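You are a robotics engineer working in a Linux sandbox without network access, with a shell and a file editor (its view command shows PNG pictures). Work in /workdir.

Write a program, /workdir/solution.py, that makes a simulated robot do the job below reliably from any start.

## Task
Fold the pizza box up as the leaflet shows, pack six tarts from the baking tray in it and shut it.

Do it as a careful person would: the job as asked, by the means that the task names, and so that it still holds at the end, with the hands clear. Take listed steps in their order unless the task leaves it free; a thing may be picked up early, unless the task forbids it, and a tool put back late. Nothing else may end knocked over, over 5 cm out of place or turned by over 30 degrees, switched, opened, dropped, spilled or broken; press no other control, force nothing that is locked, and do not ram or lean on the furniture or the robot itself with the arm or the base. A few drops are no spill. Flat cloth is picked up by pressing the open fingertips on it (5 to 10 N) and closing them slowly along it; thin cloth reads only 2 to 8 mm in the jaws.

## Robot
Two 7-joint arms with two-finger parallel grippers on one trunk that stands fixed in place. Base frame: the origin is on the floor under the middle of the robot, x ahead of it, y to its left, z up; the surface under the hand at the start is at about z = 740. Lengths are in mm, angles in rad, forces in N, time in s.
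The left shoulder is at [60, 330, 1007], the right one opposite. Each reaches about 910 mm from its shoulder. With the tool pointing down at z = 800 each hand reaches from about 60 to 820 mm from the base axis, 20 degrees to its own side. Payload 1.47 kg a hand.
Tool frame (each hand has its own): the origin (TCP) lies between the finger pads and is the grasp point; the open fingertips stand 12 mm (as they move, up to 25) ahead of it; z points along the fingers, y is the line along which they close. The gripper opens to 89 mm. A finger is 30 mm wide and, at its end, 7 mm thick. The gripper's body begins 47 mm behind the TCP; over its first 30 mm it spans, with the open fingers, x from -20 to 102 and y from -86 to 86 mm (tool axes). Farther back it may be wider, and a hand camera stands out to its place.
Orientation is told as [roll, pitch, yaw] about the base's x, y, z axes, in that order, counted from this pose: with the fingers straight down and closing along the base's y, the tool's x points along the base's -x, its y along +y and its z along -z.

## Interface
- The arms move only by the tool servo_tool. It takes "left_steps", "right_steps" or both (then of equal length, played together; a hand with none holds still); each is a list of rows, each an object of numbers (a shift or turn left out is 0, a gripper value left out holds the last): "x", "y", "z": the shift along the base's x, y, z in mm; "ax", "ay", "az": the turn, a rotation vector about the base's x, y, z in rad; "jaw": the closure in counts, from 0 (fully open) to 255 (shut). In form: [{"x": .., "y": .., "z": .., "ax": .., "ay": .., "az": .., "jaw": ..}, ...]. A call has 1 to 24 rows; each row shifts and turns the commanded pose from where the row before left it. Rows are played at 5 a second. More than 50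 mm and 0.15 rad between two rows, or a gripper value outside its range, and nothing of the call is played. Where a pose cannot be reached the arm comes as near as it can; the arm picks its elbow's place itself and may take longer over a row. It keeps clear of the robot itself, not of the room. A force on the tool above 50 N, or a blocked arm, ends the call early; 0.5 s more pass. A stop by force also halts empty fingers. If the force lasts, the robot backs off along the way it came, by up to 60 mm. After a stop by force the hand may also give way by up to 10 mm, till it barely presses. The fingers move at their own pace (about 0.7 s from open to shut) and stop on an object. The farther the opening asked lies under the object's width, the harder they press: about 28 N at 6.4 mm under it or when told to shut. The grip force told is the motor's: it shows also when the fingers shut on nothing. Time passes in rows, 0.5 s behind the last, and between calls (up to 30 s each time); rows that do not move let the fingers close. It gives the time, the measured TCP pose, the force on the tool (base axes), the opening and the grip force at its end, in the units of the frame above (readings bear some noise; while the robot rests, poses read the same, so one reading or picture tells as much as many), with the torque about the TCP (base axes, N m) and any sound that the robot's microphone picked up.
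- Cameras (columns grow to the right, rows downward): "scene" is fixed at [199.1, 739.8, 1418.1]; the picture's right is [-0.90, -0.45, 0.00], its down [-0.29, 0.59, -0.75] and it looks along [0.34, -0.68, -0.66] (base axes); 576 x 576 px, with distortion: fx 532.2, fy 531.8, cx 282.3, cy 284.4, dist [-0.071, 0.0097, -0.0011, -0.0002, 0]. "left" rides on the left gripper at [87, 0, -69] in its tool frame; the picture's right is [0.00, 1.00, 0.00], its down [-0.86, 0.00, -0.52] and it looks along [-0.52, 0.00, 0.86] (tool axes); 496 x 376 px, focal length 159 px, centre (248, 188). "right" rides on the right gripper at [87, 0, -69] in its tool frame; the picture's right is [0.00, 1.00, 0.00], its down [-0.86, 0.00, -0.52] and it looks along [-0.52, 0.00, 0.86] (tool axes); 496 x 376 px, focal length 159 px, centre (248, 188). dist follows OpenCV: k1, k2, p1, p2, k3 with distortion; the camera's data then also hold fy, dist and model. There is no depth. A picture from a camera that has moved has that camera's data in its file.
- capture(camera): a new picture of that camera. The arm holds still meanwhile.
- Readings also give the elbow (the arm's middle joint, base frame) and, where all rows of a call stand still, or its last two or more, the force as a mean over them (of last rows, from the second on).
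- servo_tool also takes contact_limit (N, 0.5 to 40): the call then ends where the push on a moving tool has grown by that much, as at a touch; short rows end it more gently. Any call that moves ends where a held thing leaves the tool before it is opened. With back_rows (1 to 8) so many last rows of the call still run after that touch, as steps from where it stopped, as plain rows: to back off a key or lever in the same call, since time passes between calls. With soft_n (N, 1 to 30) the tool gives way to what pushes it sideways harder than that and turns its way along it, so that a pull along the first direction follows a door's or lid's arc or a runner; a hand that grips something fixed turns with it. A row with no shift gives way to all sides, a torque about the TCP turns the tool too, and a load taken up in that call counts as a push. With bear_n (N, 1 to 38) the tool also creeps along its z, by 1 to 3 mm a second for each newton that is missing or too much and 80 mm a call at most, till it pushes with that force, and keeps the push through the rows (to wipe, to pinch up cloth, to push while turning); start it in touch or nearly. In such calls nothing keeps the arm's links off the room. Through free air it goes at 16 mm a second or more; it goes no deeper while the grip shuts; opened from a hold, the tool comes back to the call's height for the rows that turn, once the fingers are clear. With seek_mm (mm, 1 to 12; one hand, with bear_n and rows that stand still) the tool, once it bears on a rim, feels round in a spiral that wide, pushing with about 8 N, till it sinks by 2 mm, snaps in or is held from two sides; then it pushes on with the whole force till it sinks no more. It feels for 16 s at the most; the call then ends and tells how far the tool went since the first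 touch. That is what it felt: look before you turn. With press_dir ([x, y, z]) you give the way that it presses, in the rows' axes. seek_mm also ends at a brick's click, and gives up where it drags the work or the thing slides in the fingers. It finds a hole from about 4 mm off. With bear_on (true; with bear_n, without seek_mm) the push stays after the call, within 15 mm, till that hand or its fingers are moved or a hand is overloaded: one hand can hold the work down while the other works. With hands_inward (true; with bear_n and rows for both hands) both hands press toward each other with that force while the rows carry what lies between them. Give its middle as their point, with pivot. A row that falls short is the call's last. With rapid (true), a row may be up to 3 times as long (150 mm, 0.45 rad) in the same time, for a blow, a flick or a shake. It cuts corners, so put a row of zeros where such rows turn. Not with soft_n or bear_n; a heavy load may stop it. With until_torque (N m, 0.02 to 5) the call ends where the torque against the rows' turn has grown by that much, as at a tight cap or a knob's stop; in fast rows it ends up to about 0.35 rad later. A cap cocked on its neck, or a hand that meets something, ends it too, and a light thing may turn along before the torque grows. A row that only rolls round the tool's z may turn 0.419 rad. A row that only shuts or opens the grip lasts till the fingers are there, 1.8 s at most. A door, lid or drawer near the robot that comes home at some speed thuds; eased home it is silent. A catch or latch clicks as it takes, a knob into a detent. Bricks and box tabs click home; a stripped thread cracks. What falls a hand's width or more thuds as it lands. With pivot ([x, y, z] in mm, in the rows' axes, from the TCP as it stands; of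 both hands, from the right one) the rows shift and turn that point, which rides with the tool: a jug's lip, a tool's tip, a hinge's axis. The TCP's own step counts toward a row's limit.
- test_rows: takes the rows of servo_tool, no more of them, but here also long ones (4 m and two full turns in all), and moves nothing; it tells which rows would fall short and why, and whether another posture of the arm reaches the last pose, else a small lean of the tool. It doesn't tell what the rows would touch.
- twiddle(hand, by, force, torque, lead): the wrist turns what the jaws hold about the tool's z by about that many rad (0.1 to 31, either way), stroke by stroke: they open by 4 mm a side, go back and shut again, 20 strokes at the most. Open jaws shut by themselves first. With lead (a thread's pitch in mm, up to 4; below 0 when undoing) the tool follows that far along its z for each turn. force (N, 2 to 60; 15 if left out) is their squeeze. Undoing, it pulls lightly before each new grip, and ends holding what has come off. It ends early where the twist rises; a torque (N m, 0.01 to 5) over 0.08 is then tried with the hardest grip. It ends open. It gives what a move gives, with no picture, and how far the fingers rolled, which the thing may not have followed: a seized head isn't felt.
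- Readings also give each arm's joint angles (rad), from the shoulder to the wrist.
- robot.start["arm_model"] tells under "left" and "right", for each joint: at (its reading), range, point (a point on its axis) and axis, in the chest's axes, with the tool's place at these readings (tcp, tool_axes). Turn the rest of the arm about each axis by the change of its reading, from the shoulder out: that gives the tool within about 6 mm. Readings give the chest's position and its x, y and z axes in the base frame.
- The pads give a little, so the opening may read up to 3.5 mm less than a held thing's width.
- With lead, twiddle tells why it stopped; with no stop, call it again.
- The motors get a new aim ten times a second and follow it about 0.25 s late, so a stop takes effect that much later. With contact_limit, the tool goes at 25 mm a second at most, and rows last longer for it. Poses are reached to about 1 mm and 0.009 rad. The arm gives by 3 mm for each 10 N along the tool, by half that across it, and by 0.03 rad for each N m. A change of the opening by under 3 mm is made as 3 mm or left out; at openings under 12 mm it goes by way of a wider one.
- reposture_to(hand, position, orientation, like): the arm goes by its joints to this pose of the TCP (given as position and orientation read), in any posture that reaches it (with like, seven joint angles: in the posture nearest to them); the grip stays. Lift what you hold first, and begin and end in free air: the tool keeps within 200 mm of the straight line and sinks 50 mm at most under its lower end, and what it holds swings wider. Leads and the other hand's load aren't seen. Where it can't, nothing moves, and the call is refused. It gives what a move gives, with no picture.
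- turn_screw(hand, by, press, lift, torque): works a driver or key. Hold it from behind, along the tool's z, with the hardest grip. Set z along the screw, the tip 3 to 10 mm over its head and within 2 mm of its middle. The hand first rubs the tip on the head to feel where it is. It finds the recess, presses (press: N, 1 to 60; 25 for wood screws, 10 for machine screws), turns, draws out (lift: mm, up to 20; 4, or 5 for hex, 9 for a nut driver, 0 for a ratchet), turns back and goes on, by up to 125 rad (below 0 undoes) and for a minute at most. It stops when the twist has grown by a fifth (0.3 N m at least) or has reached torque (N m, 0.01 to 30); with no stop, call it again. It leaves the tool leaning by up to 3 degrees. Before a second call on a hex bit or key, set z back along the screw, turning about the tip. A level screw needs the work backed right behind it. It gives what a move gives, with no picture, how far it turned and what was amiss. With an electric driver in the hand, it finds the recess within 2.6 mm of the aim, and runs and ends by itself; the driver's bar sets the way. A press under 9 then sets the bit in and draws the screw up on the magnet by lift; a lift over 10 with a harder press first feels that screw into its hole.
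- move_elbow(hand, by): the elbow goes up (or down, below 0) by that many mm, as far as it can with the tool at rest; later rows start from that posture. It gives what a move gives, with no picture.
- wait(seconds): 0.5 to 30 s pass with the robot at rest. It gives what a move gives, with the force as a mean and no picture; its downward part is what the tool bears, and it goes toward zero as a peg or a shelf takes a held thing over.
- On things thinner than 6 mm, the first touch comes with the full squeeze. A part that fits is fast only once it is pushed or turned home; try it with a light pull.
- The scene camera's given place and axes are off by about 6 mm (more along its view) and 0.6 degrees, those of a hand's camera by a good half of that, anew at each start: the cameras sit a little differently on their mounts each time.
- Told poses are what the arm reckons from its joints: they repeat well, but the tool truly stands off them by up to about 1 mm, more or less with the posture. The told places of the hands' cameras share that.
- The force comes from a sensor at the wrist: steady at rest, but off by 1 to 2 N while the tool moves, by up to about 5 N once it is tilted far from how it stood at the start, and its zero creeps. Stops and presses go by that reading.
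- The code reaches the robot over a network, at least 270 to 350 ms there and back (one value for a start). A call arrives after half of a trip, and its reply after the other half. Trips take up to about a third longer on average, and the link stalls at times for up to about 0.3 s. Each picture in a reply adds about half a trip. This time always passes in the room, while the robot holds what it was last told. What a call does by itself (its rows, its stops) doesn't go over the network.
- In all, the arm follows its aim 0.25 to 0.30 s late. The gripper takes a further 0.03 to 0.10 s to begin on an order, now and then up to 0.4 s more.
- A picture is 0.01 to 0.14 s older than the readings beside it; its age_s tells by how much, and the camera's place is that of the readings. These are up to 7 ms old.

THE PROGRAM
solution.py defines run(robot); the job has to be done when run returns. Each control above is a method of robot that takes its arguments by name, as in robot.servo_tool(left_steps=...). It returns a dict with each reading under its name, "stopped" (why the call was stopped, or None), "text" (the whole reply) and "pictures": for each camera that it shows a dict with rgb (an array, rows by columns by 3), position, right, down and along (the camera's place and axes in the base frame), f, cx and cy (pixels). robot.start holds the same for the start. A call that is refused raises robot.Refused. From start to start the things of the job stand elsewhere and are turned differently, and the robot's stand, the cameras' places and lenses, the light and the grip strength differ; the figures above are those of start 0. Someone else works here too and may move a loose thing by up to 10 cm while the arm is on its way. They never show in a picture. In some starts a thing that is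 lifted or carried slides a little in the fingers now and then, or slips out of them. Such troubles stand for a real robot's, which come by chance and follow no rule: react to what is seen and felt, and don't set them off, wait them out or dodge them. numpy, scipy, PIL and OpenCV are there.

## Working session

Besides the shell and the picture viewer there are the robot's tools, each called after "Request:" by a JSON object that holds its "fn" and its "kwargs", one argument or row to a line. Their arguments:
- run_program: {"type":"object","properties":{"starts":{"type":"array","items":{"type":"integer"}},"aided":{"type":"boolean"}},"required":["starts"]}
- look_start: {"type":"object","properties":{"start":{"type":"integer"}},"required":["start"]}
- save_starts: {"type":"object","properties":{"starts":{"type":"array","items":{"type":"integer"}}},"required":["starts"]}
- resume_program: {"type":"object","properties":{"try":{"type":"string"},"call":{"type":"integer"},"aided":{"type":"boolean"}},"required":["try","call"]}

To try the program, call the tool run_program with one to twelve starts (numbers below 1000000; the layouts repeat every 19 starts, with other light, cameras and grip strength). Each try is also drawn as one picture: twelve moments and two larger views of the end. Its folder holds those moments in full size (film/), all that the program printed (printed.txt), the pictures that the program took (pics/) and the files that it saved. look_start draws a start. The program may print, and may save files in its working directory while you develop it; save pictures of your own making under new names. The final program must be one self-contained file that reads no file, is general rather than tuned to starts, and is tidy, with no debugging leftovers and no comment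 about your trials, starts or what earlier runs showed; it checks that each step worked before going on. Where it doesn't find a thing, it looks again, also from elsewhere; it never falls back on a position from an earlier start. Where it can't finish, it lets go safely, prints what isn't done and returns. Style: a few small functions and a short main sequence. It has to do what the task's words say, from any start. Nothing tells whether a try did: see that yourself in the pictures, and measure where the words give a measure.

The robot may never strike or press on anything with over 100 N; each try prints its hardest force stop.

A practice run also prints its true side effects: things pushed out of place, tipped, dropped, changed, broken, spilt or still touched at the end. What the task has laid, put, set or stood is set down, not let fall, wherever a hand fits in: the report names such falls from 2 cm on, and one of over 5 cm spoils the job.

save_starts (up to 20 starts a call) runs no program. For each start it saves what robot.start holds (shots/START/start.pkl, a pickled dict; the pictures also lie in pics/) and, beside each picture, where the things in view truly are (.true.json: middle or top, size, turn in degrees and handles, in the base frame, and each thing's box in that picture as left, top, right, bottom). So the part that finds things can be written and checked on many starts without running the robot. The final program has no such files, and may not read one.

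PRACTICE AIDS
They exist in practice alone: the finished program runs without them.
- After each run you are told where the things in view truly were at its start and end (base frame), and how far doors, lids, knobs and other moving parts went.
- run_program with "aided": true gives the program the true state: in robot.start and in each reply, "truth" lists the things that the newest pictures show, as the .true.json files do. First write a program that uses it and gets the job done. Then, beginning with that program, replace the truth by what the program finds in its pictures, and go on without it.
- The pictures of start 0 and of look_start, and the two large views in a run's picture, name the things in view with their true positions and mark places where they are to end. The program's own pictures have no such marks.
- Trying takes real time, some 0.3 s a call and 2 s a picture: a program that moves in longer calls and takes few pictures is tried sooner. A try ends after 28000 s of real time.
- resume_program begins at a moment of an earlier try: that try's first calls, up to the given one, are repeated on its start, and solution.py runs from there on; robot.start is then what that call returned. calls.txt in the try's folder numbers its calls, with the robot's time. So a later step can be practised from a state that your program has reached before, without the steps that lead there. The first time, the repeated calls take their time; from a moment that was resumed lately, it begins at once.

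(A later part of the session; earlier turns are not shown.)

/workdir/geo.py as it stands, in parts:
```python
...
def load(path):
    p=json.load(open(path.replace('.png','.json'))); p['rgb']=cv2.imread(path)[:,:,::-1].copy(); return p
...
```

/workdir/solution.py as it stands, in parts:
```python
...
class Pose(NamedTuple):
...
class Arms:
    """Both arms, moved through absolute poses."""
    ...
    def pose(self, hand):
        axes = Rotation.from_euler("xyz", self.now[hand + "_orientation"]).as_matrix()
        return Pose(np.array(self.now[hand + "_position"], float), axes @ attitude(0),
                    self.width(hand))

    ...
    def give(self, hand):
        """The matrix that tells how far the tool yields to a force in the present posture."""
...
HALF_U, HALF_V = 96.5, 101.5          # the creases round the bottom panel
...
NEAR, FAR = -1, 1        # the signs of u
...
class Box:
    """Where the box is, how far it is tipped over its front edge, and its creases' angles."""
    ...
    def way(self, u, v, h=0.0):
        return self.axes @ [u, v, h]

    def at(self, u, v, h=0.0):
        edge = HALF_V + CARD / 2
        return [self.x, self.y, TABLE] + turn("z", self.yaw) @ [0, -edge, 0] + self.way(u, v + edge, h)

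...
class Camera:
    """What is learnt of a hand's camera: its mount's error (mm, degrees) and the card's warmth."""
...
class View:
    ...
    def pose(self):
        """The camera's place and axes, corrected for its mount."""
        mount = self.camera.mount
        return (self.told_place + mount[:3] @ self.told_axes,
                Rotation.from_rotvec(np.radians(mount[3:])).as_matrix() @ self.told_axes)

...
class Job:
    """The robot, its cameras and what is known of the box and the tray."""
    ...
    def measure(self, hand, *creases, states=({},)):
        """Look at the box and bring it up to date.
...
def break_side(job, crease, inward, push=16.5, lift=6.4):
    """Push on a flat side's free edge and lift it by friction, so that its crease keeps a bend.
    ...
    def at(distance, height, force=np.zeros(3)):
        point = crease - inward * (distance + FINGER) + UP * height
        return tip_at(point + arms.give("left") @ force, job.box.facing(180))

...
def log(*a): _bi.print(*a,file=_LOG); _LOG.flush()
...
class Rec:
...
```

Request:
{"fn": "run_program", "kwargs": {
  "starts": [240037,240040,240025,240032],
  "aided": true
}}

```text
start 240037: the program ran to its end; ended at 1152 s after 505 calls; force stops 0; side effects: none; picture: runs/133_start240037/film.png
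truly, at the start (base frame, mm): pizza box middle [570.0, 161.0, 741.0], turned 29.0 degrees; tart middle [729.0, -85.0, 754.0], turned -30.0 degrees; pizza box inside top [569.0, 163.0, 743.0], turned 29.0 degrees; tart middle [747.0, -166.0, 754.0], turned 27.0 degrees; tart middle [665.0, -184.0, 754.0], turned -87.0 degrees; tart middle [565.0, -121.0, 754.0], turned 102.0 degrees; tart middle [647.0, -103.0, 754.0], turned -144.0 degrees; tart middle [583.0, -202.0, 754.0], turned 159.0 degrees; pizza box left side middle [465.0, 104.0, 741.0], turned to 0.0 degrees (shut 90.0, open 0.0); pizza box left back ear middle [406.0, 213.0, 741.0], turned to 0.0 degrees (shut 90.0, open 0.0); pizza box left front ear middle [526.0, -7.0, 741.0], turned to -0.0 degrees (shut 90.0, open 0.0); pizza box back wall middle [510.0, 271.0, 741.0], turned to -0.0 degrees (shut 90.0, open 0.0); baking tray middle [656.0, -143.0, 744.0], turned 102.0 degrees; pizza box left lid wing middle [356.0, 325.0, 741.0], turned to 0.0 degrees (shut 90.0, open 0.0); rinse arm middle [655.0, -360.0, 762.0], turned 0.0 degrees; pizza box front wall middle [629.0, 52.0, 741.0], turned to -0.0 degrees (shut 90.0, open 0.0)
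truly, at the end (base frame, mm): pizza box middle [438.0, 102.0, 741.0], turned -1.0 degrees; pizza box inside top [438.0, 103.0, 743.0], turned -1.0 degrees; pizza box wall top middle [437.0, 3.0, 786.0], turned to 92.4 degrees (shut 90.0, open 0.0); pizza box front wall middle [437.0, 0.0, 764.0], turned to 89.4 degrees (shut 90.0, open 0.0); pizza box inner wall middle [437.0, 7.0, 764.0], turned to 86.7 degrees (shut 90.0, open 0.0); pizza box lid flap middle [437.0, 11.0, 762.0], turned to 85.0 degrees (shut 90.0, open 0.0); pizza box lid middle [438.0, 109.0, 783.0], turned to 94.6 degrees (shut 90.0, open 0.0); pizza box left lid wing middle [347.0, 107.0, 766.0], turned to 91.5 degrees (shut 90.0, open 0.0); pizza box left side middle [342.0, 103.0, 764.0], turned to 90.2 degrees (shut 90.0, open 0.0); pizza box right lid wing middle [530.0, 105.0, 766.0], turned to 92.7 degrees (shut 90.0, open 0.0); pizza box right side middle [535.0, 100.0, 764.0], turned to 90.4 degrees (shut 90.0, open 0.0); pizza box left back ear middle [369.0, 201.0, 764.0], turned to 89.4 degrees (shut 90.0, open 0.0); pizza box back wall middle [440.0, 204.0, 764.0], turned to 87.3 degrees (shut 90.0, open 0.0); pizza box right back ear middle [510.0, 199.0, 764.0], turned to 89.4 degrees (shut 90.0, open 0.0); baking tray middle [656.0, -143.0, 744.0], turned 102.0 degrees
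truly, parts that move: pizza box left side turns from 90 (shut) to 0 (open) degrees: 0 at the start, 0 to 151.8 on the way, 90.2 at the end; pizza box left back ear turns from 90 (shut) to 0 (open) degrees: 0 at the start, -49.4 to 150.1 on the way, 89.4 at the end; pizza box left front ear turns from 90 (shut) to 0 (open) degrees: -0 at the start, -49.4 to 151.4 on the way, 89.6 at the end; pizza box back wall turns from 90 (shut) to 0 (open) degrees: -0 at the start, -2.4 to 90.5 on the way, 87.3 at the end; pizza box left lid wing turns from 90 (shut) to 0 (open) degrees: 0 at the start, -0.5 to 157.2 on the way, 91.5 at the end; pizza box front wall turns from 90 (shut) to 0 (open) degrees: -0 at the start, -0 to 90.8 on the way, 89.4 at the end; pizza box lid flap turns from 90 (shut) to 0 (open) degrees: 0 at the start, -1.8 to 114.4 on the way, 85 at the end; pizza box right lid wing turns from 90 (shut) to 0 (open) degrees: 0 at the start, -0.3 to 162.6 on the way, 92.7 at the end

start 240040: the program ran to its end; ended at 1090 s after 471 calls; force stops 0; side effects: none; picture: runs/133_start240040/film.png
truly, at the start (base frame, mm): pizza box middle [558.0, 257.0, 741.0], turned 8.0 degrees; tart middle [664.0, -35.0, 754.0], turned -159.0 degrees; pizza box inside top [558.0, 259.0, 743.0], turned 8.0 degrees; tart middle [660.0, -118.0, 754.0], turned -102.0 degrees; tart middle [748.0, -39.0, 754.0], turned -45.0 degrees; tart middle [580.0, -31.0, 754.0], turned 87.0 degrees; tart middle [744.0, -122.0, 754.0], turned 12.0 degrees; tart middle [576.0, -114.0, 754.0], turned 144.0 degrees; pizza box left side middle [440.0, 240.0, 741.0], turned to 0.0 degrees (shut 90.0, open 0.0); pizza box left front ear middle [457.0, 115.0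, 741.0], turned to -0.0 degrees (shut 90.0, open 0.0); pizza box left back ear middle [423.0, 363.0, 741.0], turned to 0.0 degrees (shut 90.0, open 0.0); pizza box front wall middle [575.0, 134.0, 741.0], turned to -0.0 degrees (shut 90.0, open 0.0); pizza box wall top middle [579.0, 108.0, 741.0], turned to 0.0 degrees (shut 90.0, open 0.0); pizza box inner wall middle [582.0, 83.0, 741.0], turned to 0.0 degrees (shut 90.0, open 0.0); pizza box back wall middle [541.0, 380.0, 741.0], turned to -0.0 degrees (shut 90.0, open 0.0); rinse arm middle [655.0, -260.0, 762.0], turned 0.0 degrees
truly, at the end (base frame, mm): pizza box middle [437.0, 154.0, 741.0], turned 0.0 degrees; pizza box inside top [437.0, 156.0, 743.0], turned 0.0 degrees; tart middle [492.0, 129.0, 753.0], turned -158.0 degrees; pizza box wall top middle [436.0, 56.0, 786.0], turned to 91.8 degrees (shut 90.0, open 0.0); pizza box front wall middle [436.0, 53.0, 764.0], turned to 89.4 degrees (shut 90.0, open 0.0); pizza box inner wall middle [436.0, 60.0, 764.0], turned to 87.3 degrees (shut 90.0, open 0.0); pizza box lid flap middle [436.0, 64.0, 762.0], turned to 85.1 degrees (shut 90.0, open 0.0); pizza box lid middle [437.0, 161.0, 783.0], turned to 94.5 degrees (shut 90.0, open 0.0); pizza box right front ear middle [504.0, 55.0, 764.0], turned to 89.6 degrees (shut 90.0, open 0.0); pizza box left lid wing middle [345.0, 160.0, 766.0], turned to 91.2 degrees (shut 90.0, open 0.0); pizza box left side middle [340.0, 155.0, 764.0], turned to 90.0 degrees (shut 90.0, open 0.0); pizza box right lid wing middle [528.0, 158.0, 766.0], turned to 91.2 degrees (shut 90.0, open 0.0); pizza box right side middle [533.0, 154.0, 764.0], turned to 90.1 degrees (shut 90.0, open 0.0); pizza box left back ear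 middle [367.0, 253.0, 764.0], turned to 89.4 degrees (shut 90.0, open 0.0); pizza box back wall middle [438.0, 257.0, 764.0], turned to 87.3 degrees (shut 90.0, open 0.0); pizza box right back ear middle [509.0, 252.0, 764.0], turned to 89.4 degrees (shut 90.0, open 0.0)
truly, parts that move: pizza box left side turns from 90 (shut) to 0 (open) degrees: 0 at the start, 0 to 152.4 on the way, 90 at the end; pizza box left front ear turns from 90 (shut) to 0 (open) degrees: -0 at the start, -51.7 to 151 on the way, 89.6 at the end; pizza box left back ear turns from 90 (shut) to 0 (open) degrees: 0 at the start, -51.6 to 149 on the way, 89.4 at the end; pizza box front wall turns from 90 (shut) to 0 (open) degrees: -0 at the start, -0 to 90.8 on the way, 89.4 at the end; pizza box wall top turns from 90 (shut) to 0 (open) degrees: 0 at the start, 0 to 98.5 on the way, 91.8 at the end; pizza box inner wall turns from 90 (shut) to 0 (open) degrees: 0 at the start, 0 to 109.8 on the way, 87.3 at the end; pizza box back wall turns from 90 (shut) to 0 (open) degrees: -0 at the start, -2.4 to 90.6 on the way, 87.3 at the end; pizza box left lid wing turns from 90 (shut) to 0 (open) degrees: 0 at the start, -2.8 to 159.1 on the way, 91.2 at the end

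start 240025: the program ran to its end; ended at 1074 s after 473 calls; force stops 0; side effects: none; picture: runs/133_start240025/film.png
truly, at the start (base frame, mm): pizza box middle [575.0, 205.0, 741.0], turned -23.0 degrees; tart middle [581.0, -73.0, 754.0], turned -154.0 degrees; pizza box inside top [576.0, 207.0, 743.0], turned -23.0 degrees; tart middle [583.0, -156.0, 754.0], turned -97.0 degrees; tart middle [499.0, -159.0, 754.0], turned 149.0 degrees; tart middle [667.0, -154.0, 754.0], turned 17.0 degrees; tart middle [665.0, -71.0, 754.0], turned -40.0 degrees; tart middle [497.0, -76.0, 754.0], turned 92.0 degrees; pizza box left front ear middle [416.0, 136.0, 741.0], turned to -0.0 degrees (shut 90.0, open 0.0); pizza box left side middle [466.0, 252.0, 741.0], turned to 0.0 degrees (shut 90.0, open 0.0); pizza box front wall middle [526.0, 91.0, 741.0], turned to -0.0 degrees (shut 90.0, open 0.0); pizza box wall top middle [516.0, 67.0, 741.0], turned to 0.0 degrees (shut 90.0, open 0.0); pizza box inner wall middle [506.0, 44.0, 741.0], turned to 0.0 degrees (shut 90.0, open 0.0); pizza box left back ear middle [515.0, 366.0, 741.0], turned to 0.0 degrees (shut 90.0, open 0.0); rinse arm middle [605.0, -310.0, 762.0], turned 0.0 degrees; baking tray middle [582.0, -115.0, 744.0], turned 92.0 degrees
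truly, at the end (base frame, mm): pizza box middle [440.0, 119.0, 741.0], turned 0.0 degrees; tart middle [499.0, 168.0, 753.0], turned 92.0 degrees; pizza box inside top [440.0, 121.0, 743.0], turned 0.0 degrees; tart middle [384.0, 169.0, 753.0], turned 149.0 degrees; pizza box wall top middle [440.0, 21.0, 786.0], turned to 92.0 degrees (shut 90.0, open 0.0); pizza box front wall middle [440.0, 17.0, 764.0], turned to 89.4 degrees (shut 90.0, open 0.0); pizza box inner wall middle [440.0, 24.0, 764.0], turned to 87.1 degrees (shut 90.0, open 0.0); pizza box lid flap middle [440.0, 29.0, 762.0], turned to 85.0 degrees (shut 90.0, open 0.0); pizza box lid middle [440.0, 126.0, 783.0], turned to 94.6 degrees (shut 90.0, open 0.0); pizza box right front ear middle [508.0, 21.0, 764.0], turned to 89.6 degrees (shut 90.0, open 0.0); pizza box left lid wing middle [348.0, 124.0, 765.0], turned to 91.5 degrees (shut 90.0, open 0.0); pizza box left side middle [343.0, 119.0, 764.0], turned to 90.0 degrees (shut 90.0, open 0.0); pizza box right lid wing middle [531.0, 124.0, 765.0], turned to 91.5 degrees (shut 90.0, open 0.0); pizza box right side middle [536.0, 119.0, 764.0], turned to 90.1 degrees (shut 90.0, open 0.0); pizza box left back ear middle [369.0, 218.0, 764.0], turned to 89.4 degrees (shut 90.0, open 0.0); pizza box back wall middle [440.0, 222.0, 764.0], turned to 87.3 degrees (shut 90.0, open 0.0)
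truly, parts that move: pizza box left front ear turns from 90 (shut) to 0 (open) degrees: -0 at the start, -57.8 to 151.3 on the way, 89.6 at the end; pizza box left side turns from 90 (shut) to 0 (open) degrees: 0 at the start, 0 to 154.2 on the way, 90 at the end; pizza box front wall turns from 90 (shut) to 0 (open) degrees: -0 at the start, -0 to 90.7 on the way, 89.4 at the end; pizza box wall top turns from 90 (shut) to 0 (open) degrees: 0 at the start, 0 to 98.5 on the way, 92 at the end; pizza box inner wall turns from 90 (shut) to 0 (open) degrees: 0 at the start, 0 to 109.7 on the way, 87.1 at the end; pizza box left back ear turns from 90 (shut) to 0 (open) degrees: 0 at the start, -57.7 to 151.7 on the way, 89.4 at the end; pizza box left lid wing turns from 90 (shut) to 0 (open) degrees: 0 at the start, -0.5 to 158.4 on the way, 91.5 at the end; pizza box lid turns from 90 (shut) to 0 (open) degrees: 0 at the start, -1.4 to 94.6 on the way, 94.6 at the end

start 240032: the program ran to its end; ended at 1143 s after 511 calls; force stops 1, the hardest at 50 N; side effects: none; picture: runs/133_start240032/film.png
truly, at the start (base frame, mm): pizza box middle [607.0, 254.0, 741.0], turned 11.0 degrees; tart middle [660.0, -112.0, 754.0], turned -98.0 degrees; pizza box inside top [606.0, 256.0, 743.0], turned 11.0 degrees; tart middle [744.0, -111.0, 754.0], turned 16.0 degrees; tart middle [658.0, -29.0, 754.0], turned -155.0 degrees; tart middle [574.0, -31.0, 754.0], turned 91.0 degrees; tart middle [576.0, -114.0, 754.0], turned 148.0 degrees; tart middle [742.0, -28.0, 754.0], turned -41.0 degrees; pizza box left side middle [490.0, 231.0, 741.0], turned to 0.0 degrees (shut 90.0, open 0.0); pizza box left back ear middle [466.0, 352.0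, 741.0], turned to 0.0 degrees (shut 90.0, open 0.0); pizza box left front ear middle [514.0, 107.0, 741.0], turned to -0.0 degrees (shut 90.0, open 0.0); rinse arm middle [655.0, -260.0, 762.0], turned 0.0 degrees; baking tray middle [659.0, -71.0, 744.0], turned 91.0 degrees; pizza box back wall middle [583.0, 376.0, 741.0], turned to -0.0 degrees (shut 90.0, open 0.0); wash nozzle middle [545.0, -415.0, 764.0], turned -90.0 degrees; pizza box front wall middle [631.0, 132.0, 741.0], turned to -0.0 degrees (shut 90.0, open 0.0)
truly, at the end (base frame, mm): pizza box middle [437.0, 158.0, 741.0], turned 0.0 degrees; pizza box inside top [437.0, 159.0, 743.0], turned 0.0 degrees; tart middle [437.0, 190.0, 753.0], turned -154.0 degrees; pizza box wall top middle [437.0, 59.0, 786.0], turned to 92.0 degrees (shut 90.0, open 0.0); pizza box front wall middle [437.0, 56.0, 764.0], turned to 89.4 degrees (shut 90.0, open 0.0); pizza box inner wall middle [437.0, 63.0, 764.0], turned to 87.1 degrees (shut 90.0, open 0.0); pizza box lid flap middle [437.0, 67.0, 762.0], turned to 85.0 degrees (shut 90.0, open 0.0); pizza box lid middle [437.0, 165.0, 783.0], turned to 94.6 degrees (shut 90.0, open 0.0); pizza box right front ear middle [505.0, 59.0, 764.0], turned to 89.6 degrees (shut 90.0, open 0.0); pizza box left lid wing middle [346.0, 163.0, 765.0], turned to 91.2 degrees (shut 90.0, open 0.0); pizza box left side middle [341.0, 158.0, 764.0], turned to 90.3 degrees (shut 90.0, open 0.0); pizza box right lid wing middle [529.0, 162.0, 765.0], turned to 92.2 degrees (shut 90.0, open 0.0); pizza box right side middle [534.0, 157.0, 764.0], turned to 90.2 degrees (shut 90.0, open 0.0); pizza box left back ear middle [367.0, 256.0, 764.0], turned to 89.4 degrees (shut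 90.0, open 0.0); pizza box back wall middle [438.0, 260.0, 764.0], turned to 87.3 degrees (shut 90.0, open 0.0); pizza box right back ear middle [509.0, 256.0, 764.0], turned to 89.4 degrees (shut 90.0, open 0.0)
truly, parts that move: pizza box left side turns from 90 (shut) to 0 (open) degrees: 0 at the start, 0 to 151.8 on the way, 90.3 at the end; pizza box left back ear turns from 90 (shut) to 0 (open) degrees: 0 at the start, -49.6 to 150.5 on the way, 89.4 at the end; pizza box left front ear turns from 90 (shut) to 0 (open) degrees: -0 at the start, -49.6 to 151.2 on the way, 89.6 at the end; pizza box back wall turns from 90 (shut) to 0 (open) degrees: -0 at the start, -2.4 to 90.5 on the way, 87.3 at the end; pizza box front wall turns from 90 (shut) to 0 (open) degrees: -0 at the start, -0 to 90.7 on the way, 89.4 at the end; pizza box left lid wing turns from 90 (shut) to 0 (open) degrees: 0 at the start, -0.4 to 158.6 on the way, 91.2 at the end; pizza box lid turns from 90 (shut) to 0 (open) degrees: 0 at the start, -1.5 to 94.6 on the way, 94.6 at the end; pizza box lid flap turns from 90 (shut) to 0 (open) degrees: 0 at the start, -1.9 to 114.6 on the way, 85 at the end
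Letting go: a move was stopped: stopped in row 8 (right hand): the force on the tool passed its limit at 50 N (t
```

```bash
cd /workdir && for r in runs/133_*; do echo $r; awk '/=== STEP 5/,/=== STEP 6/' $r/log.txt | grep -E "MEAS|RW=|LW=" | tail -n +11 | cut -c1-120 | grep -oE "(\('wing.*|[RL]W=[0-9]+)" | tr '\n' ' '; echo; done; grep -n -B22 -A14 "STOP" runs/133_start240032/log.txt | cut -c1-190
```

```text
runs/133_start240025
('wing', -1)=81 q0.89 RW=82 RW=160 RW=92 ('wing', 1)=88 q0.81 LW=84 LW=158 LW=92 ('wing', -1)=87 q0.76 
runs/133_start240032
('wing', -1)=81 q0.86 RW=83 RW=162 RW=92 ('wing', 1)=88 q0.88 LW=157 LW=159 LW=92 ('wing', -1)=86 q0.92 
runs/133_start240037
RW=82 RW=162 RW=93 ('wing', 1)=89 q0.90 LW=157 LW=92 ('wing', -1)=88 q0.88 
runs/133_start240040
LW=87 LW=85 ('wing', -1)=83 q0.92 RW=162 RW=92 ('wing', 1)=87 q0.80 LW=158 LW=92 ('wing', -1)=88 q0.87 
97-83 cap left    
98-   MEAS left 509.9,264.1,y-13.3  err -0.1 -0.9 -0.3 ('side', 1)=-0 q0.79
99-84  L 667,227,769 F0,1,0 w7.9    
100-85  L 668,226,765 F1,0,3 w7.9    box=510,264,741,y-13,t0
101-86  L 661,228,765 F9,-2,10 w7.9 R 512,209,769 F-6,3,23 w8.3    
102-87  L 635,235,787 F0,0,0 w7.9 R 516,206,770 F-8,3,22 w8.6    box=507,264,741,y-12,t0
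103-88  L 670,226,768 F0,0,0 w7.9 R 513,207,769 F2,-0,24 w7.9    
104-89  L 681,275,769 F0,1,0 w7.9 R 515,206,769 F-6,1,24 w7.9    
105-90  L 609,292,791 F0,1,0 w7.9    box=508,264,741,y-12,t0
106-91  L 597,294,777 F0,1,0 w7.9    
107-92  L 593,295,772 F0,0,0 w7.9    
108-93  L 591,296,767 F-0,1,3 w7.9    
109-94  L 591,296,767 F1,0,9 w7.9    
110-95 wait    box=508,263,741,y-12,t0
111-96  L 650,282,852 F0,1,0 w7.9    
112-97  R 514,207,769 F2,-1,24 w7.9    
113-98  L 545,388,890 F0,1,0 w7.9    
114-99 cap left    
115-   MEAS left 507.5,263.1,y-12.1  err -0.5 0.1 -0.1 ('side', 1)=3 q0.79
116-100  L 667,229,770 F0,0,0 w7.9    
117-101  L 667,228,765 F1,1,3 w8.3    
118-102  L 660,230,765 F7,-1,10 w7.9 R 515,206,770 F-4,1,24 w7.9    
119:103  L 658,230,773 F0,1,1 w7.9 R 516,205,770 F-1,-2,3 w7.9 STOP row 8 (right): force on tool passed its lim   box=504,263,741,y-11,t0
120-PRINT Letting go: a move was stopped: stopped in row 8 (right hand): the force on the tool passed its limit at 50 N (the readings are from after the stop); the commanded pose is now the 
121-104  L 658,231,775 F-1,0,0 w7.9    
122-105  L 656,232,990 F0,0,0 w7.9    
123-106  R 516,206,771 F0,0,0 w7.9    box=504,264,741,y-11,t0
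124-107  R 501,142,989 F0,0,0 w7.9    
125-108 reposture_to R 430,-300,1019 F1,0,0 w7.9    
126-109 reposture_to L 440,520,1040 F0,0,0 w7.9    
127-110  L 531,473,894 F0,0,0 w7.9    
128-111  R 446,163,889 F1,0,0 w7.9    
129-112 cap right    
130-   MEAS right 503.9,263.2,y-11.0  err -0.1 -0.8 -0.0  q0.83
131-113  R 508,209,851 F0,0,0 w7.9    
132-114  R 508,209,776 F0,0,0 w7.9    
133-115  R 508,208,770 F2,2,24 w7.9    
--
186-159  L 488,397,890 F0,0,0 w7.9    
187-160 cap left    
188-   MEAS left 504.1,262.7,y-10.5  err 1.1 -0.3 0.5  q0.96
189-161  L 509,290,850 F-1,0,1 w7.9    
190-162  L 510,290,775 F-1,0,1 w7.9    
191-163  L 508,289,770 F1,-1,27 w8.3    
192-164  L 508,289,770 F0,-0,31 w8.6    
193-165  R 445,162,890 F1,0,0 w7.9    
194-166 cap right    
195-   MEAS right 503.1,263.2,y-10.7  err 0.1 0.2 0.3  q0.71
196-167  R 612,140,818 F1,0,-1 w7.9    
197-168  R 551,171,775 F0,0,0 w7.9    RF=154 RS=90
198-169 wait    
199-170  R 555,124,775 F1,1,0 w7.9    RF=90
200-171  R 555,124,844 F1,1,0 w7.9    
201-172  R 444,163,890 F1,1,-1 w7.9    
202-173 cap right    
203-   MEAS right 503.2,263.2,y-10.7  err 0.2 0.2 0.3 ('ear', 1, -1)=88 q0.73
204-174  R 444,162,889 F1,1,0 w7.9    
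205-175 cap right    
206-   MEAS right 503.3,263.3,y-10.8  err 0.3 0.3 0.2  q0.73
207-176  R 356,193,820 F1,1,0 w7.9    
208:177  R 415,162,773 F1,-0,0 w7.6 STOP row 13 (right): force on tool changed by as   LF=92 LS=90 box=503,265,741,y-11,t0
209-178  L 508,291,770 F-2,3,36 w8.3    
210-179  R 414,162,844 F1,0,0 w7.9    LF=52 LS=86
211-180  R 442,162,890 F1,0,0 w7.9    
212-181 cap right    
213-   MEAS right 503.1,265.0,y-11.0  err 0.1 0.0 0.0 ('ear', -1, -1)=51 q0.69
214-182  R 441,164,890 F1,0,0 w7.9    
215-183 cap right    
216-   MEAS right 503.4,265.1,y-11.0  err 0.4 0.1 -0.0  q0.71
217-184  R 353,194,820 F1,0,0 w7.9    
218-185  R 424,197,774 F1,0,0 w7.6    LF=151
219-186 wait    box=503,264,741,y-11,t0
220-187  R 404,154,774 F1,0,0 w7.9    LF=88
221-188  R 403,154,844 F1,0,0 w7.9    
222-189  R 443,165,890 F1,0,0 w7.9    
--
497-438  R 493,133,769 F1,1,0 w60.1    
498-439  R 493,133,852 F1,1,0 w60.1    
499-440  R 397,48,1012 F1,1,0 w9.4    
500-441 cap right    
501-   MEAS right 439.8,157.4,y-0.4  err 2.8 0.4 -0.4  q0.83
502-442 cap right    
503-443  R 603,-97,972 F1,1,0 w9.4    
504-444 cap right    
505-445  R 613,-16,972 F1,1,0 w9.4    
506-446 cap right    
507-447  R 735,-25,851 F0,1,0 w70.6    
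508-448 cap right    
509-449  R 736,-26,804 F1,1,0 w70.6    
510-450 cap right    
511-451  R 736,-26,775 F0,1,0 w70.6    
512-452  R 736,-26,775 F1,1,2 w47.9 g1.6    
513-453 wait    
514-454 wait    T(742,-25,754) 
515-455 wait    
516-456 wait    
517-457  R 735,-26,829 F1,1,0 w47.9 g1.2    T(742,-26,808) 
518-458  R 378,134,803 F1,1,0 w47.9 g1.0    T(384,135,781) 
519:459  R 378,134,773 F1,0,2 w47.9 g1.6 STOP row 7 (right): held thing left tool; comman   T(384,135,753) 
520-460  L 409,517,1029 F-1,0,1 w7.9 R 378,133,771 F0,2,2 w47.9 g2.3    
521-461  R 379,132,770 F1,1,0 w59.8    
522-462  R 378,132,849 F0,1,0 w59.8    
523-463  R 398,47,1010 F1,1,0 w9.7    
524-464 cap right    
525-   MEAS right 439.9,157.2,y-0.4  err 2.9 0.2 -0.4  q0.85
526-465 cap right    
527-466  R 604,-98,971 F1,1,0 w9.7    
528-467 cap right    
529-468  R 614,-18,971 F1,1,0 w9.7    
530-469 cap right    
531-470  R 742,-110,848 F1,1,0 w69.5    
532-471 cap right    
533-472  R 743,-110,801 F1,1,0 w69.5    
--
546-485  R 399,48,1010 F1,1,0 w8.6    
547-486 cap right    
548-   MEAS right 439.7,157.4,y-0.4  err 2.7 0.4 -0.4  q0.85
549-487 cap right    
550-=== STEP 9 shut the lid call 487
551-488  R 399,48,1010 F1,1,0 w8.6    
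552-489 cap right    
553-   MEAS right 439.6,157.3,y-0.3  err 2.6 0.3 -0.3  q0.85
554-490  R 438,47,816 F1,0,0 w0.0    
555-491  R 438,44,807 F2,2,7 w0.0    
556-492  R 438,44,806 F1,1,12 w0.0    
557-493  L 440,469,862 F-2,0,2 w0.0    
558-494  L 439,195,879 F0,1,2 w0.0    LID=46
559-495  L 439,198,852 F-1,1,2 w0.0    LID=59
560-496  L 439,235,827 F-1,1,2 w85.0    BW=90
561-497  L 439,232,820 F0,1,2 w85.0    LID=64
562-498  R 437,0,821 F1,0,1 w0.0    LB=90 RB=90
563-499  L 440,227,806 F-1,0,2 w85.0 R 439,28,864 F1,0,0 w60.5    LID=74
564-500  R 439,85,850 F1,-4,0 w60.8    BW=86 FL=108 LID=79 box=437,158,741,y0,t0
565-501  L 439,228,803 F-1,2,4 w85.7 R 439,83,842 F1,-3,0 w60.8    LID=81 box=437,159,741,y0,t0
566-502  L 439,227,800 F-2,2,5 w86.0 R 439,81,835 F1,-3,-1 w60.8    FL=104 LID=83
567-503  L 439,227,797 F-2,3,8 w86.4 R 438,79,831 F1,-3,-1 w60.8    FL=101
568:504  R 439,60,834 F1,0,0 w60.5 STOP row 4 (left): held thing left tool; command   FL=90 LID=86 box=437,158,741,y0,t0
569-505  L 440,226,794 F-1,1,3 w85.3 R 438,33,850 F0,0,0 w60.5    
570-506  L 439,226,785 F-1,0,2 w85.3    FL=85 LID=95
571-507 wait    
572-508  L 440,233,890 F0,0,0 w85.0    
573-509  L 411,517,1030 F-1,0,0 w8.6 R 439,-35,925 F1,0,0 w60.5    
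574-510  R 399,47,1009 F1,1,0 w9.7    
575-511 cap right    
576-   MEAS right 437.6,157.4,y-0.1  err 0.6 -0.6 -0.1  q0.89
577-=== DONE 511 {'box': '437,158,741,y0,t0', 'LS': 90, 'LB': 90, 'LF': 90, 'RS': 90, 'RB': 90, 'RF': 91, 'IW': 86, 'WT': 92, 'FW': 89, 'BW': 86, 'LID': 95, 'FL': 85, 'RW': 92, 'LW': 92}
```

```bash
cd /workdir && sed -n 60,160p runs/133_start240032/log.txt | cut -c1-150; for f in $(ls runs/*/log.txt | tail -60); do n=$(grep -c "MEAS.*'side'" $f); [ $n -gt 0 ] && echo -n "$(echo $f | cut -d/ -f2 | sed s/_start/:/)=$n "; done
```

```text
52  L 537,410,869 F0,1,0 w7.9 R 473,137,870 F0,0,0 w9.4    
53 cap left    
54 cap right    
   CAL 509.9,264.5,y-13.1  q0.88 [array([-3.2, -2.4, -6.1, -0.3, -0.2,  0.4]), array([ 2.1,  3.3,  5.8, -0. , -0.2,  0.4])]
=== STEP 1 fold the sides up call 54
55  L 537,472,894 F0,0,0 w7.9    
56  R 447,165,890 F1,0,0 w9.4    
57 cap right    
   MEAS right 510.0,264.9,y-13.2  err -0.0 -0.1 -0.2  q0.91
58  R 513,209,851 F0,0,0 w9.4    
59  R 512,208,776 F0,0,0 w9.4    
60  R 511,209,770 F0,0,24 w9.4    
61  R 511,209,770 F2,2,23 w9.4    
62  L 499,400,890 F0,0,0 w7.9    
63 cap left    
   MEAS left 510.4,264.3,y-13.1  err 0.4 -0.7 -0.1  q0.84
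64  L 500,399,890 F0,1,0 w7.9    
65 cap left    
   MEAS left 510.6,264.2,y-13.0  err 0.6 -0.8 -0.0 ('side', -1)=1 q0.83
66  L 350,300,769 F0,0,0 w7.9    
67  L 352,300,765 F1,0,2 w7.9    
68  L 357,299,765 F-10,4,4 w7.9 R 509,210,769 F7,-2,23 w9.4    
69  L 374,295,801 F-14,5,9 w7.9 R 508,211,769 F10,-5,25 w9.7    LS=53
70  L 348,301,767 F0,0,0 w7.9 R 509,210,769 F0,2,23 w7.9    LS=23
71  L 361,350,767 F0,0,0 w7.9 R 508,210,769 F7,-2,24 w8.6    
72  L 427,334,795 F-6,2,1 w8.3    LS=120
73  L 438,331,786 F-11,2,13 w8.3    LB=-22 LF=-22 LS=145
74  L 439,331,785 F-10,2,12 w8.3    LB=-28 LF=-28 LS=147
75  L 439,331,784 F-10,2,14 w8.3    LB=-32 LF=-32
76  L 439,331,783 F-9,2,11 w8.3    LB=-40 LF=-40 LS=150
77 wait    LB=-50 LF=-50 LS=152
78  L 392,343,857 F0,0,0 w7.9    LB=-26 LF=-26 LS=91
79  R 509,210,769 F0,2,22 w7.9    
80  L 501,399,890 F0,0,0 w7.9    
81 cap left    
   MEAS left 510.6,264.4,y-13.2  err 0.6 -0.6 -0.2 ('side', -1)=87 q0.81
82  L 544,389,890 F0,0,0 w7.9    
83 cap left    
   MEAS left 509.9,264.1,y-13.3  err -0.1 -0.9 -0.3 ('side', 1)=-0 q0.79
84  L 667,227,769 F0,1,0 w7.9    
85  L 668,226,765 F1,0,3 w7.9    box=510,264,741,y-13,t0
86  L 661,228,765 F9,-2,10 w7.9 R 512,209,769 F-6,3,23 w8.3    
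87  L 635,235,787 F0,0,0 w7.9 R 516,206,770 F-8,3,22 w8.6    box=507,264,741,y-12,t0
88  L 670,226,768 F0,0,0 w7.9 R 513,207,769 F2,-0,24 w7.9    
89  L 681,275,769 F0,1,0 w7.9 R 515,206,769 F-6,1,24 w7.9    
90  L 609,292,791 F0,1,0 w7.9    box=508,264,741,y-12,t0
91  L 597,294,777 F0,1,0 w7.9    
92  L 593,295,772 F0,0,0 w7.9    
93  L 591,296,767 F-0,1,3 w7.9    
94  L 591,296,767 F1,0,9 w7.9    
95 wait    box=508,263,741,y-12,t0
96  L 650,282,852 F0,1,0 w7.9    
97  R 514,207,769 F2,-1,24 w7.9    
98  L 545,388,890 F0,1,0 w7.9    
99 cap left    
   MEAS left 507.5,263.1,y-12.1  err -0.5 0.1 -0.1 ('side', 1)=3 q0.79
100  L 667,229,770 F0,0,0 w7.9    
101  L 667,228,765 F1,1,3 w8.3    
102  L 660,230,765 F7,-1,10 w7.9 R 515,206,770 F-4,1,24 w7.9    
103  L 658,230,773 F0,1,1 w7.9 R 516,205,770 F-1,-2,3 w7.9 STOP row 8 (right): force on tool passed its lim   box=504,263,741,y-11,t0
PRINT Letting go: a move was stopped: stopped in row 8 (right hand): the force on the tool passed its limit at 50 N (the readings are from after the s
104  L 658,231,775 F-1,0,0 w7.9    
105  L 656,232,990 F0,0,0 w7.9    
106  R 516,206,771 F0,0,0 w7.9    box=504,264,741,y-11,t0
107  R 501,142,989 F0,0,0 w7.9    
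108 reposture_to R 430,-300,1019 F1,0,0 w7.9    
109 reposture_to L 440,520,1040 F0,0,0 w7.9    
110  L 531,473,894 F0,0,0 w7.9    
111  R 446,163,889 F1,0,0 w7.9    
112 cap right    
   MEAS right 503.9,263.2,y-11.0  err -0.1 -0.8 -0.0  q0.83
113  R 508,209,851 F0,0,0 w7.9    
114  R 508,209,776 F0,0,0 w7.9    
115  R 508,208,770 F2,2,24 w7.9    
116  R 508,208,770 F0,0,26 w7.9    
117  L 489,397,889 F0,0,0 w7.9    
118 cap left    
   MEAS left 504.3,263.4,y-10.9  err 0.3 -0.6 0.1  q0.82
119  L 489,398,889 F-0,0,0 w7.9    
120 cap left    
   MEAS left 504.4,263.5,y-10.8  err 0.4 -0.5 0.2 ('side', -1)=86 q0.83
121  L 533,390,889 F0,1,0 w7.9    
122 cap left    
   MEAS left 503.9,263.4,y-10.8  err -0.1 -0.6 0.2 ('side', 1)=-0 q0.79
123  L 664,232,769 F0,0,0 w7.9    
124  L 663,232,765 F-1,1,3 w7.9    
125  L 656,233,765 F6,-1,10 w7.9 R 509,207,769 F-7,4,26 w8.6    
126  L 640,237,799 F16,-2,10 w7.9 R 510,207,769 F-11,5,26 w9.7    RS=50 box=503,263,741,y-11,t0
127  L 664,231,768 F-1,0,0 w7.9 R 508,208,770 F0,0,27 w7.6    RS=22
128  L 673,280,768 F0,0,0 w7.9 R 509,207,770 F-8,2,27 w8.6    
129  L 606,294,793 F5,0,2 w8.3    RS=123
130  L 597,295,787 F9,-1,9 w8.3    RB=-13 RF=-13 RS=141
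131  L 596,296,786 F9,-1,15 w8.3    RB=-22 RF=-22 RS=145
132  L 595,296,784 F9,-1,15 w8.3    RB=-30 RF=-31 RS=148
133  L 594,296,782 F9,-1,14 w8.3    RB=-44 RF=-44 RS=151
134 wait    RB=-72 RF=-72 RS=159
135  L 642,286,853 F0,0,0 w7.9    RB=-41 RF=-40 RS=95
136  R 509,207,770 F0,0,26 w7.6    
137  L 532,389,889 F0,0,0 w7.9    
138 cap left    
   MEAS left 504.4,262.6,y-10.3  err 1.4 -0.4 0.7 ('side', 1)=88 q0.78
083:13=4 083:8=4 083:9=4 091:1006=4 091:14=4 091:18=4 093:20=4 093:23=4 093:25=4 093:34=10 093:35=4 093:36=4 094:34=4 097:1904=4 101:1900=4 101:1904=5 101:1911=4 101:3006=4 101:3015=4 101:700051=4 108:3008=4 117:240013=4 117:240016=4 117:240023=4 117:35=4 118:240017=4 133:240025=4 133:240032=7 133:240037=4 133:240040=4 
```

```bash
cd /workdir && ./mk "KEEP=False" "SHOWQ=True" "RESUME=('133_start240032',1)" "STOP=2"
```

```text
(no output)
```

Request:
{"fn": "resume_program", "kwargs": {
  "try": "133_start240032",
  "call": 54,
  "aided": true
}}

```text
start 240032: the program ran to its end; ended at 288 s after 68 calls; force stops 1, the hardest at 50 N; side effects: pizza box is still touched; picture: runs/134_start240032/film.png
truly, at the start (base frame, mm): pizza box middle [607.0, 254.0, 741.0], turned 11.0 degrees; tart middle [660.0, -112.0, 754.0], turned -98.0 degrees; pizza box inside top [606.0, 256.0, 743.0], turned 11.0 degrees; tart middle [744.0, -111.0, 754.0], turned 16.0 degrees; tart middle [658.0, -29.0, 754.0], turned -155.0 degrees; tart middle [574.0, -31.0, 754.0], turned 91.0 degrees; tart middle [576.0, -114.0, 754.0], turned 148.0 degrees; tart middle [742.0, -28.0, 754.0], turned -41.0 degrees; pizza box left side middle [490.0, 231.0, 741.0], turned to 0.0 degrees (shut 90.0, open 0.0); pizza box left back ear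 middle [466.0, 352.0, 741.0], turned to 0.0 degrees (shut 90.0, open 0.0); pizza box left front ear middle [514.0, 107.0, 741.0], turned to -0.0 degrees (shut 90.0, open 0.0); rinse arm middle [655.0, -260.0, 762.0], turned 0.0 degrees; baking tray middle [659.0, -71.0, 744.0], turned 91.0 degrees; pizza box back wall middle [583.0, 376.0, 741.0], turned to -0.0 degrees (shut 90.0, open 0.0); wash nozzle middle [545.0, -415.0, 764.0], turned -90.0 degrees; pizza box front wall middle [631.0, 132.0, 741.0], turned to -0.0 degrees (shut 90.0, open 0.0)
truly, at the end (base frame, mm): pizza box middle [506.0, 264.0, 741.0], turned -12.0 degrees; tart middle [660.0, -112.0, 754.0], turned -98.0 degrees; pizza box inside top [506.0, 266.0, 743.0], turned -12.0 degrees; tart middle [744.0, -111.0, 754.0], turned 16.0 degrees; tart middle [658.0, -29.0, 754.0], turned -155.0 degrees; tart middle [574.0, -31.0, 754.0], turned 91.0 degrees; tart middle [576.0, -114.0, 754.0], turned 148.0 degrees; tart middle [742.0, -28.0, 754.0], turned -41.0 degrees; pizza box front wall middle [481.0, 143.0, 742.0], turned to 0.1 degrees (shut 90.0, open 0.0); pizza box right side middle [598.0, 245.0, 764.0], turned to 95.0 degrees (shut 90.0, open 0.0); pizza box wall top middle [475.0, 117.0, 742.0], turned to -0.0 degrees (shut 90.0, open 0.0); pizza box right front ear middle [592.0, 124.0, 766.0], turned to -41.2 degrees (shut 90.0, open 0.0); pizza box left side middle [411.0, 284.0, 764.0], turned to 90.2 degrees (shut 90.0, open 0.0); pizza box inner wall middle [470.0, 92.0, 742.0], turned to -0.0 degrees (shut 90.0, open 0.0); pizza box left front ear middle [374.0, 165.0, 764.0], turned to -25.2 degrees (shut 90.0, open 0.0); pizza box back wall middle [531.0, 386.0, 742.0],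 turned to 0.1 degrees (shut 90.0, open 0.0)
truly, parts that move: pizza box left side turns from 90 (shut) to 0 (open) degrees: 0 at the start, 0 to 151.6 on the way, 90.2 at the end; pizza box left back ear turns from 90 (shut) to 0 (open) degrees: 0 at the start, -48.6 to 0.2 on the way, -25.2 at the end; pizza box left front ear turns from 90 (shut) to 0 (open) degrees: -0 at the start, -48.6 to -0 on the way, -25.2 at the end; pizza box back wall turns from 90 (shut) to 0 (open) degrees: -0 at the start, -0 to 0.1 on the way, 0.1 at the end; pizza box front wall turns from 90 (shut) to 0 (open) degrees: -0 at the start, -0 to 0.2 on the way, 0.1 at the end; pizza box left lid wing turns from 90 (shut) to 0 (open) degrees: 0 at the start, 0 to 0 on the way, 0 at the end; pizza box lid turns from 90 (shut) to 0 (open) degrees: 0 at the start, 0 to 0 on the way, -0 at the end; pizza box lid flap turns from 90 (shut) to 0 (open) degrees: 0 at the start, 0 to 0 on the way, 0 at the end
Letting go: a move was stopped: stopped in row 10 (right hand): the force on the tool passed its limit at 50 N (
```

```bash
cd /workdir && d=$(ls -d runs/134*); sed -n '/^60 /,$p' $d/log.txt | cut -c1-190 | head -60
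```

```text
60  R 512,210,770 F2,2,22 w9.4 q 0.4 0.9 0.7 1.6 1.2 -0.0 -1.9    
61  R 512,210,770 F0,0,25 w9.4 q 0.4 0.9 0.7 1.6 1.2 -0.0 -1.9    
62  L 499,400,890 F0,0,0 w7.9 q 0.3 0.0 -0.5 2.3 0.0 0.9 -0.4    
63 cap left    
   MEAS left 510.3,264.2,y-13.1  err 0.3 -0.8 -0.1  q0.84
64  L 500,399,889 F0,0,0 w7.9 q 0.3 0.0 -0.5 2.3 0.0 0.9 -0.4    
65 cap left    
   MEAS left 510.9,263.8,y-13.0  err 0.9 -1.2 0.0 ('side', -1)=1 q0.81
66  L 351,299,769 F0,0,0 w7.9 q 0.4 -0.1 -0.3 2.9 -0.1 0.4 -0.1    
67  L 351,301,764 F1,0,2 w7.9 q 0.4 -0.1 -0.3 2.9 -0.1 0.4 -0.1    
68  L 358,299,765 F-10,4,4 w7.9 q 0.4 -0.1 -0.3 2.8 -0.1 0.4 -0.1 R 510,211,769 F6,-2,24 w9.4 q 0.4 0.9 0.7 1.6 1.2 -0.1 -1.9    
69  L 375,295,801 F-12,4,8 w7.9 q 0.4 -0.2 -0.3 2.8 -0.1 0.6 -0.0 R 508,211,769 F9,-4,25 w9.7 q 0.4 1.0 0.7 1.6 1.2 -0.1 -1.9    LS=54
70  L 349,301,768 F0,0,0 w7.9 q 0.4 -0.1 -0.3 2.9 -0.1 0.4 -0.1 R 510,211,769 F-0,2,23 w7.9 q 0.4 0.9 0.7 1.6 1.2 -0.0 -1.9    LS=23
71  L 361,350,768 F0,1,0 w7.9 q 0.3 -0.1 -0.4 2.8 -0.1 0.4 -0.2 R 509,211,769 F7,-3,25 w8.6 q 0.4 1.0 0.7 1.6 1.2 -0.1 -1.9    
72  L 427,334,795 F-6,1,1 w8.3 q 0.4 0.0 -0.4 2.6 0.0 0.5 -0.2    LS=119
73  L 438,331,786 F-11,1,13 w8.3 q 0.4 0.1 -0.4 2.6 0.1 0.5 -0.3    LB=-20 LF=-21 LS=144
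74  L 438,331,785 F-9,1,11 w8.3 q 0.4 0.1 -0.4 2.6 0.1 0.5 -0.3    LB=-28 LF=-28 LS=146
75  L 439,331,784 F-10,1,13 w7.9 q 0.4 0.1 -0.4 2.6 0.1 0.5 -0.3    LB=-30 LF=-30 LS=148
76  L 439,331,784 F-9,1,13 w7.9 q 0.4 0.1 -0.3 2.6 0.1 0.5 -0.3    LB=-36 LF=-36
77 wait    LB=-49 LF=-49 LS=152
78  L 392,344,857 F-0,0,0 w7.9 q 0.4 -0.3 -0.4 2.7 -0.2 0.8 -0.1    LB=-25 LF=-25 LS=90
79  R 509,211,769 F-1,2,23 w7.9 q 0.4 0.9 0.7 1.6 1.1 -0.0 -1.9    
80  L 501,400,890 F0,0,0 w7.9 q 0.3 0.0 -0.5 2.2 0.0 0.9 -0.4    
81 cap left    
   MEAS left 510.6,264.1,y-13.2  err 0.6 -0.9 -0.2 ('side', -1)=86 q0.78
82  L 545,389,890 F0,0,0 w7.9 q 0.3 0.2 -0.5 2.1 0.1 0.9 -0.4    
83 cap left    
   MEAS left 510.2,264.0,y-13.3  err 0.2 -1.0 -0.3 ('side', 1)=-2 q0.77
84  L 669,227,770 F0,0,0 w7.9 q 0.4 0.8 -0.3 1.6 0.3 0.9 -0.2    
85  L 668,226,765 F0,0,4 w7.9 q 0.4 0.8 -0.3 1.6 0.3 0.8 -0.2    
86  L 661,228,765 F7,-2,11 w7.9 q 0.4 0.7 -0.3 1.6 0.3 0.8 -0.2 R 512,210,769 F-6,4,22 w8.3 q 0.4 0.9 0.6 1.6 1.1 0.0 -1.9    
87  L 659,228,776 F0,1,0 w7.9 q 0.4 0.7 -0.3 1.7 0.3 0.8 -0.2 R 512,210,770 F-1,-1,3 w7.9 q 0.4 0.9 0.6 1.6 1.1 0.0 -1.8 STOP row 10 (right): force on tool passed its li   box=506,265,741,y-
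PRINT Letting go: a move was stopped: stopped in row 10 (right hand): the force on the tool passed its limit at 50 N (the readings are from after the stop); the commanded pose is now the mea
88  L 658,228,777 F0,0,0 w7.9 q 0.4 0.7 -0.3 1.7 0.3 0.8 -0.2    
89  L 655,230,989 F0,1,0 w7.9 q 0.4 0.5 -0.3 1.4 0.2 1.3 -0.2    
90  R 513,209,771 F-0,0,1 w7.6 q 0.4 0.9 0.6 1.7 1.1 0.0 -1.8    
91  R 499,144,988 F-0,0,0 w7.6 q 0.3 0.3 0.5 1.9 0.9 0.4 -1.3    
92 reposture_to R 429,-300,1019 F0,0,0 w7.6 q 1.1 -0.6 -0.8 2.2 -0.4 1.4 -0.3    
93 reposture_to L 439,520,1039 F-0,0,0 w7.9 q 0.2 -0.2 -0.6 2.0 -0.1 1.3 -1.1    
94  L 538,472,895 F-1,1,0 w7.9 q 0.2 0.2 -0.6 2.0 0.1 0.9 -0.6    
95  R 446,167,890 F0,0,0 w7.6 q 1.3 0.7 -0.6 1.4 0.4 1.2 0.9    
96 cap right    
   MEAS right 506.1,264.9,y-12.1  err 0.1 -0.1 -0.1  q0.82
97  R 509,212,851 F0,0,0 w7.6 q 0.4 0.7 0.5 1.8 0.8 0.1 -1.4    
98  R 510,212,776 F0,0,0 w7.6 q 0.4 0.9 0.7 1.7 0.8 -0.0 -1.5    
99  R 509,209,770 F2,1,23 w7.9 q 0.3 1.0 0.8 1.7 0.8 -0.1 -1.6    
100  R 509,209,769 F-1,-1,28 w7.9 q 0.3 1.0 0.8 1.7 0.8 -0.1 -1.6    
101  L 494,399,891 F0,1,0 w7.9 q 0.3 0.0 -0.5 2.3 -0.0 0.9 -0.4    
102 cap left    
   MEAS left 506.7,264.2,y-11.8  err 0.7 -0.8 0.2  q0.82
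103  L 494,398,891 F-1,0,0 w7.9 q 0.3 -0.0 -0.5 2.3 -0.0 0.9 -0.4    
104 cap left    
   MEAS left 506.5,264.6,y-11.9  err 0.5 -0.4 0.1 ('side', -1)=86 q0.82
105  L 537,389,890 F0,0,0 w7.9 q 0.3 0.1 -0.5 2.1 0.1 0.9 -0.4    
106 cap left    
   MEAS left 505.9,263.9,y-11.9  err -0.1 -1.1 0.1 ('side', 1)=-2 q0.80
107  L 664,230,770 F0,1,0 w7.9 q 0.4 0.7 -0.3 1.6 0.3 0.8 -0.2    
108  L 665,230,765 F1,1,3 w7.9 q 0.4 0.8 -0.3 1.6 0.3 0.8 -0.2    
109  L 658,231,765 F6,-1,10 w7.9 q 0.4 0.7 -0.3 1.6 0.3 0.8 -0.2 R 510,209,770 F-7,3,27 w8.3 q 0.3 1.0 0.8 1.7 0.8 -0.1 -1.6    
110  L 642,235,799 F16,-3,10 w7.9 q 0.4 0.6 -0.3 1.7 0.3 0.8 -0.2 R 510,208,770 F-11,5,26 w9.7 q 0.3 1.0 0.7 1.7 0.8 -0.0 -1.6    RS=50
```

```bash
cd /workdir && ls runs/134_start240032/*.pkl && cat > exp/from_meas.py <<'E'
def from_meas(robot, folder, n):
    st,hand,cr=_pk.load(open('/workdir/runs/%s/meas%03d.pkl'%(folder,n),'rb'))
    rec=Rec(robot,n); job=Job.__new__(Job); job.robot=rec; job.__dict__.update({k:(Pose(*v) if isinstance(v,tuple) else v) for k,v in st['rest'].items()})
    job.arms=Arms.__new__(Arms); job.arms.__dict__.update(robot=rec,now=st['now'],model=st['model'],aim={h:Pose(*p) for h,p in st['aim'].items()},heard='')
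    job.cameras={h:Camera(*c) for h,c in st['cameras'].items()}; job.box=Box(*st['box'])
    return job
E
cat > exp/side1.py <<'E'
def run(robot):
    job=from_meas(robot,'134_start240032',81); arms=job.arms
    box=job.measure('left',('side',FAR))
    log('give R',np.round(arms.give('right')*100)); log('pressing',job.pressing.tcp, arms.pose('right').tcp)
    mv=arms.move
    def slow(paths,**k):
        n=len(next(iter(paths.values())))
        if n>10:
            for i in range(0,n,2):
                mv({h:p[i:i+2] for h,p in paths.items()},**k); log('      ',arms.now['right_position'],arms.now['right_orientation'],arms.now['right_joint angles'],arms.now['right_wrist_torque'])
            return True
        return mv(paths,**k)
    arms.move=slow
    try: break_side(job,box.at(HALF_U,0),box.way(-1,0))
    except Trouble as t: log(t)
E
./mk "KEEP=False" && cat exp/from_meas.py exp/side1.py >> solution.py
```

```text
runs/134_start240032/meas055.pkl
runs/134_start240032/meas061.pkl
runs/134_start240032/meas063.pkl
runs/134_start240032/meas079.pkl
runs/134_start240032/meas081.pkl
runs/134_start240032/meas094.pkl
runs/134_start240032/meas100.pkl
runs/134_start240032/meas102.pkl
runs/134_start240032/meas104.pkl
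runs/134_start240032/meas120.pkl
runs/134_start240032/step1.pkl
runs/134_start240032/step2.pkl
```

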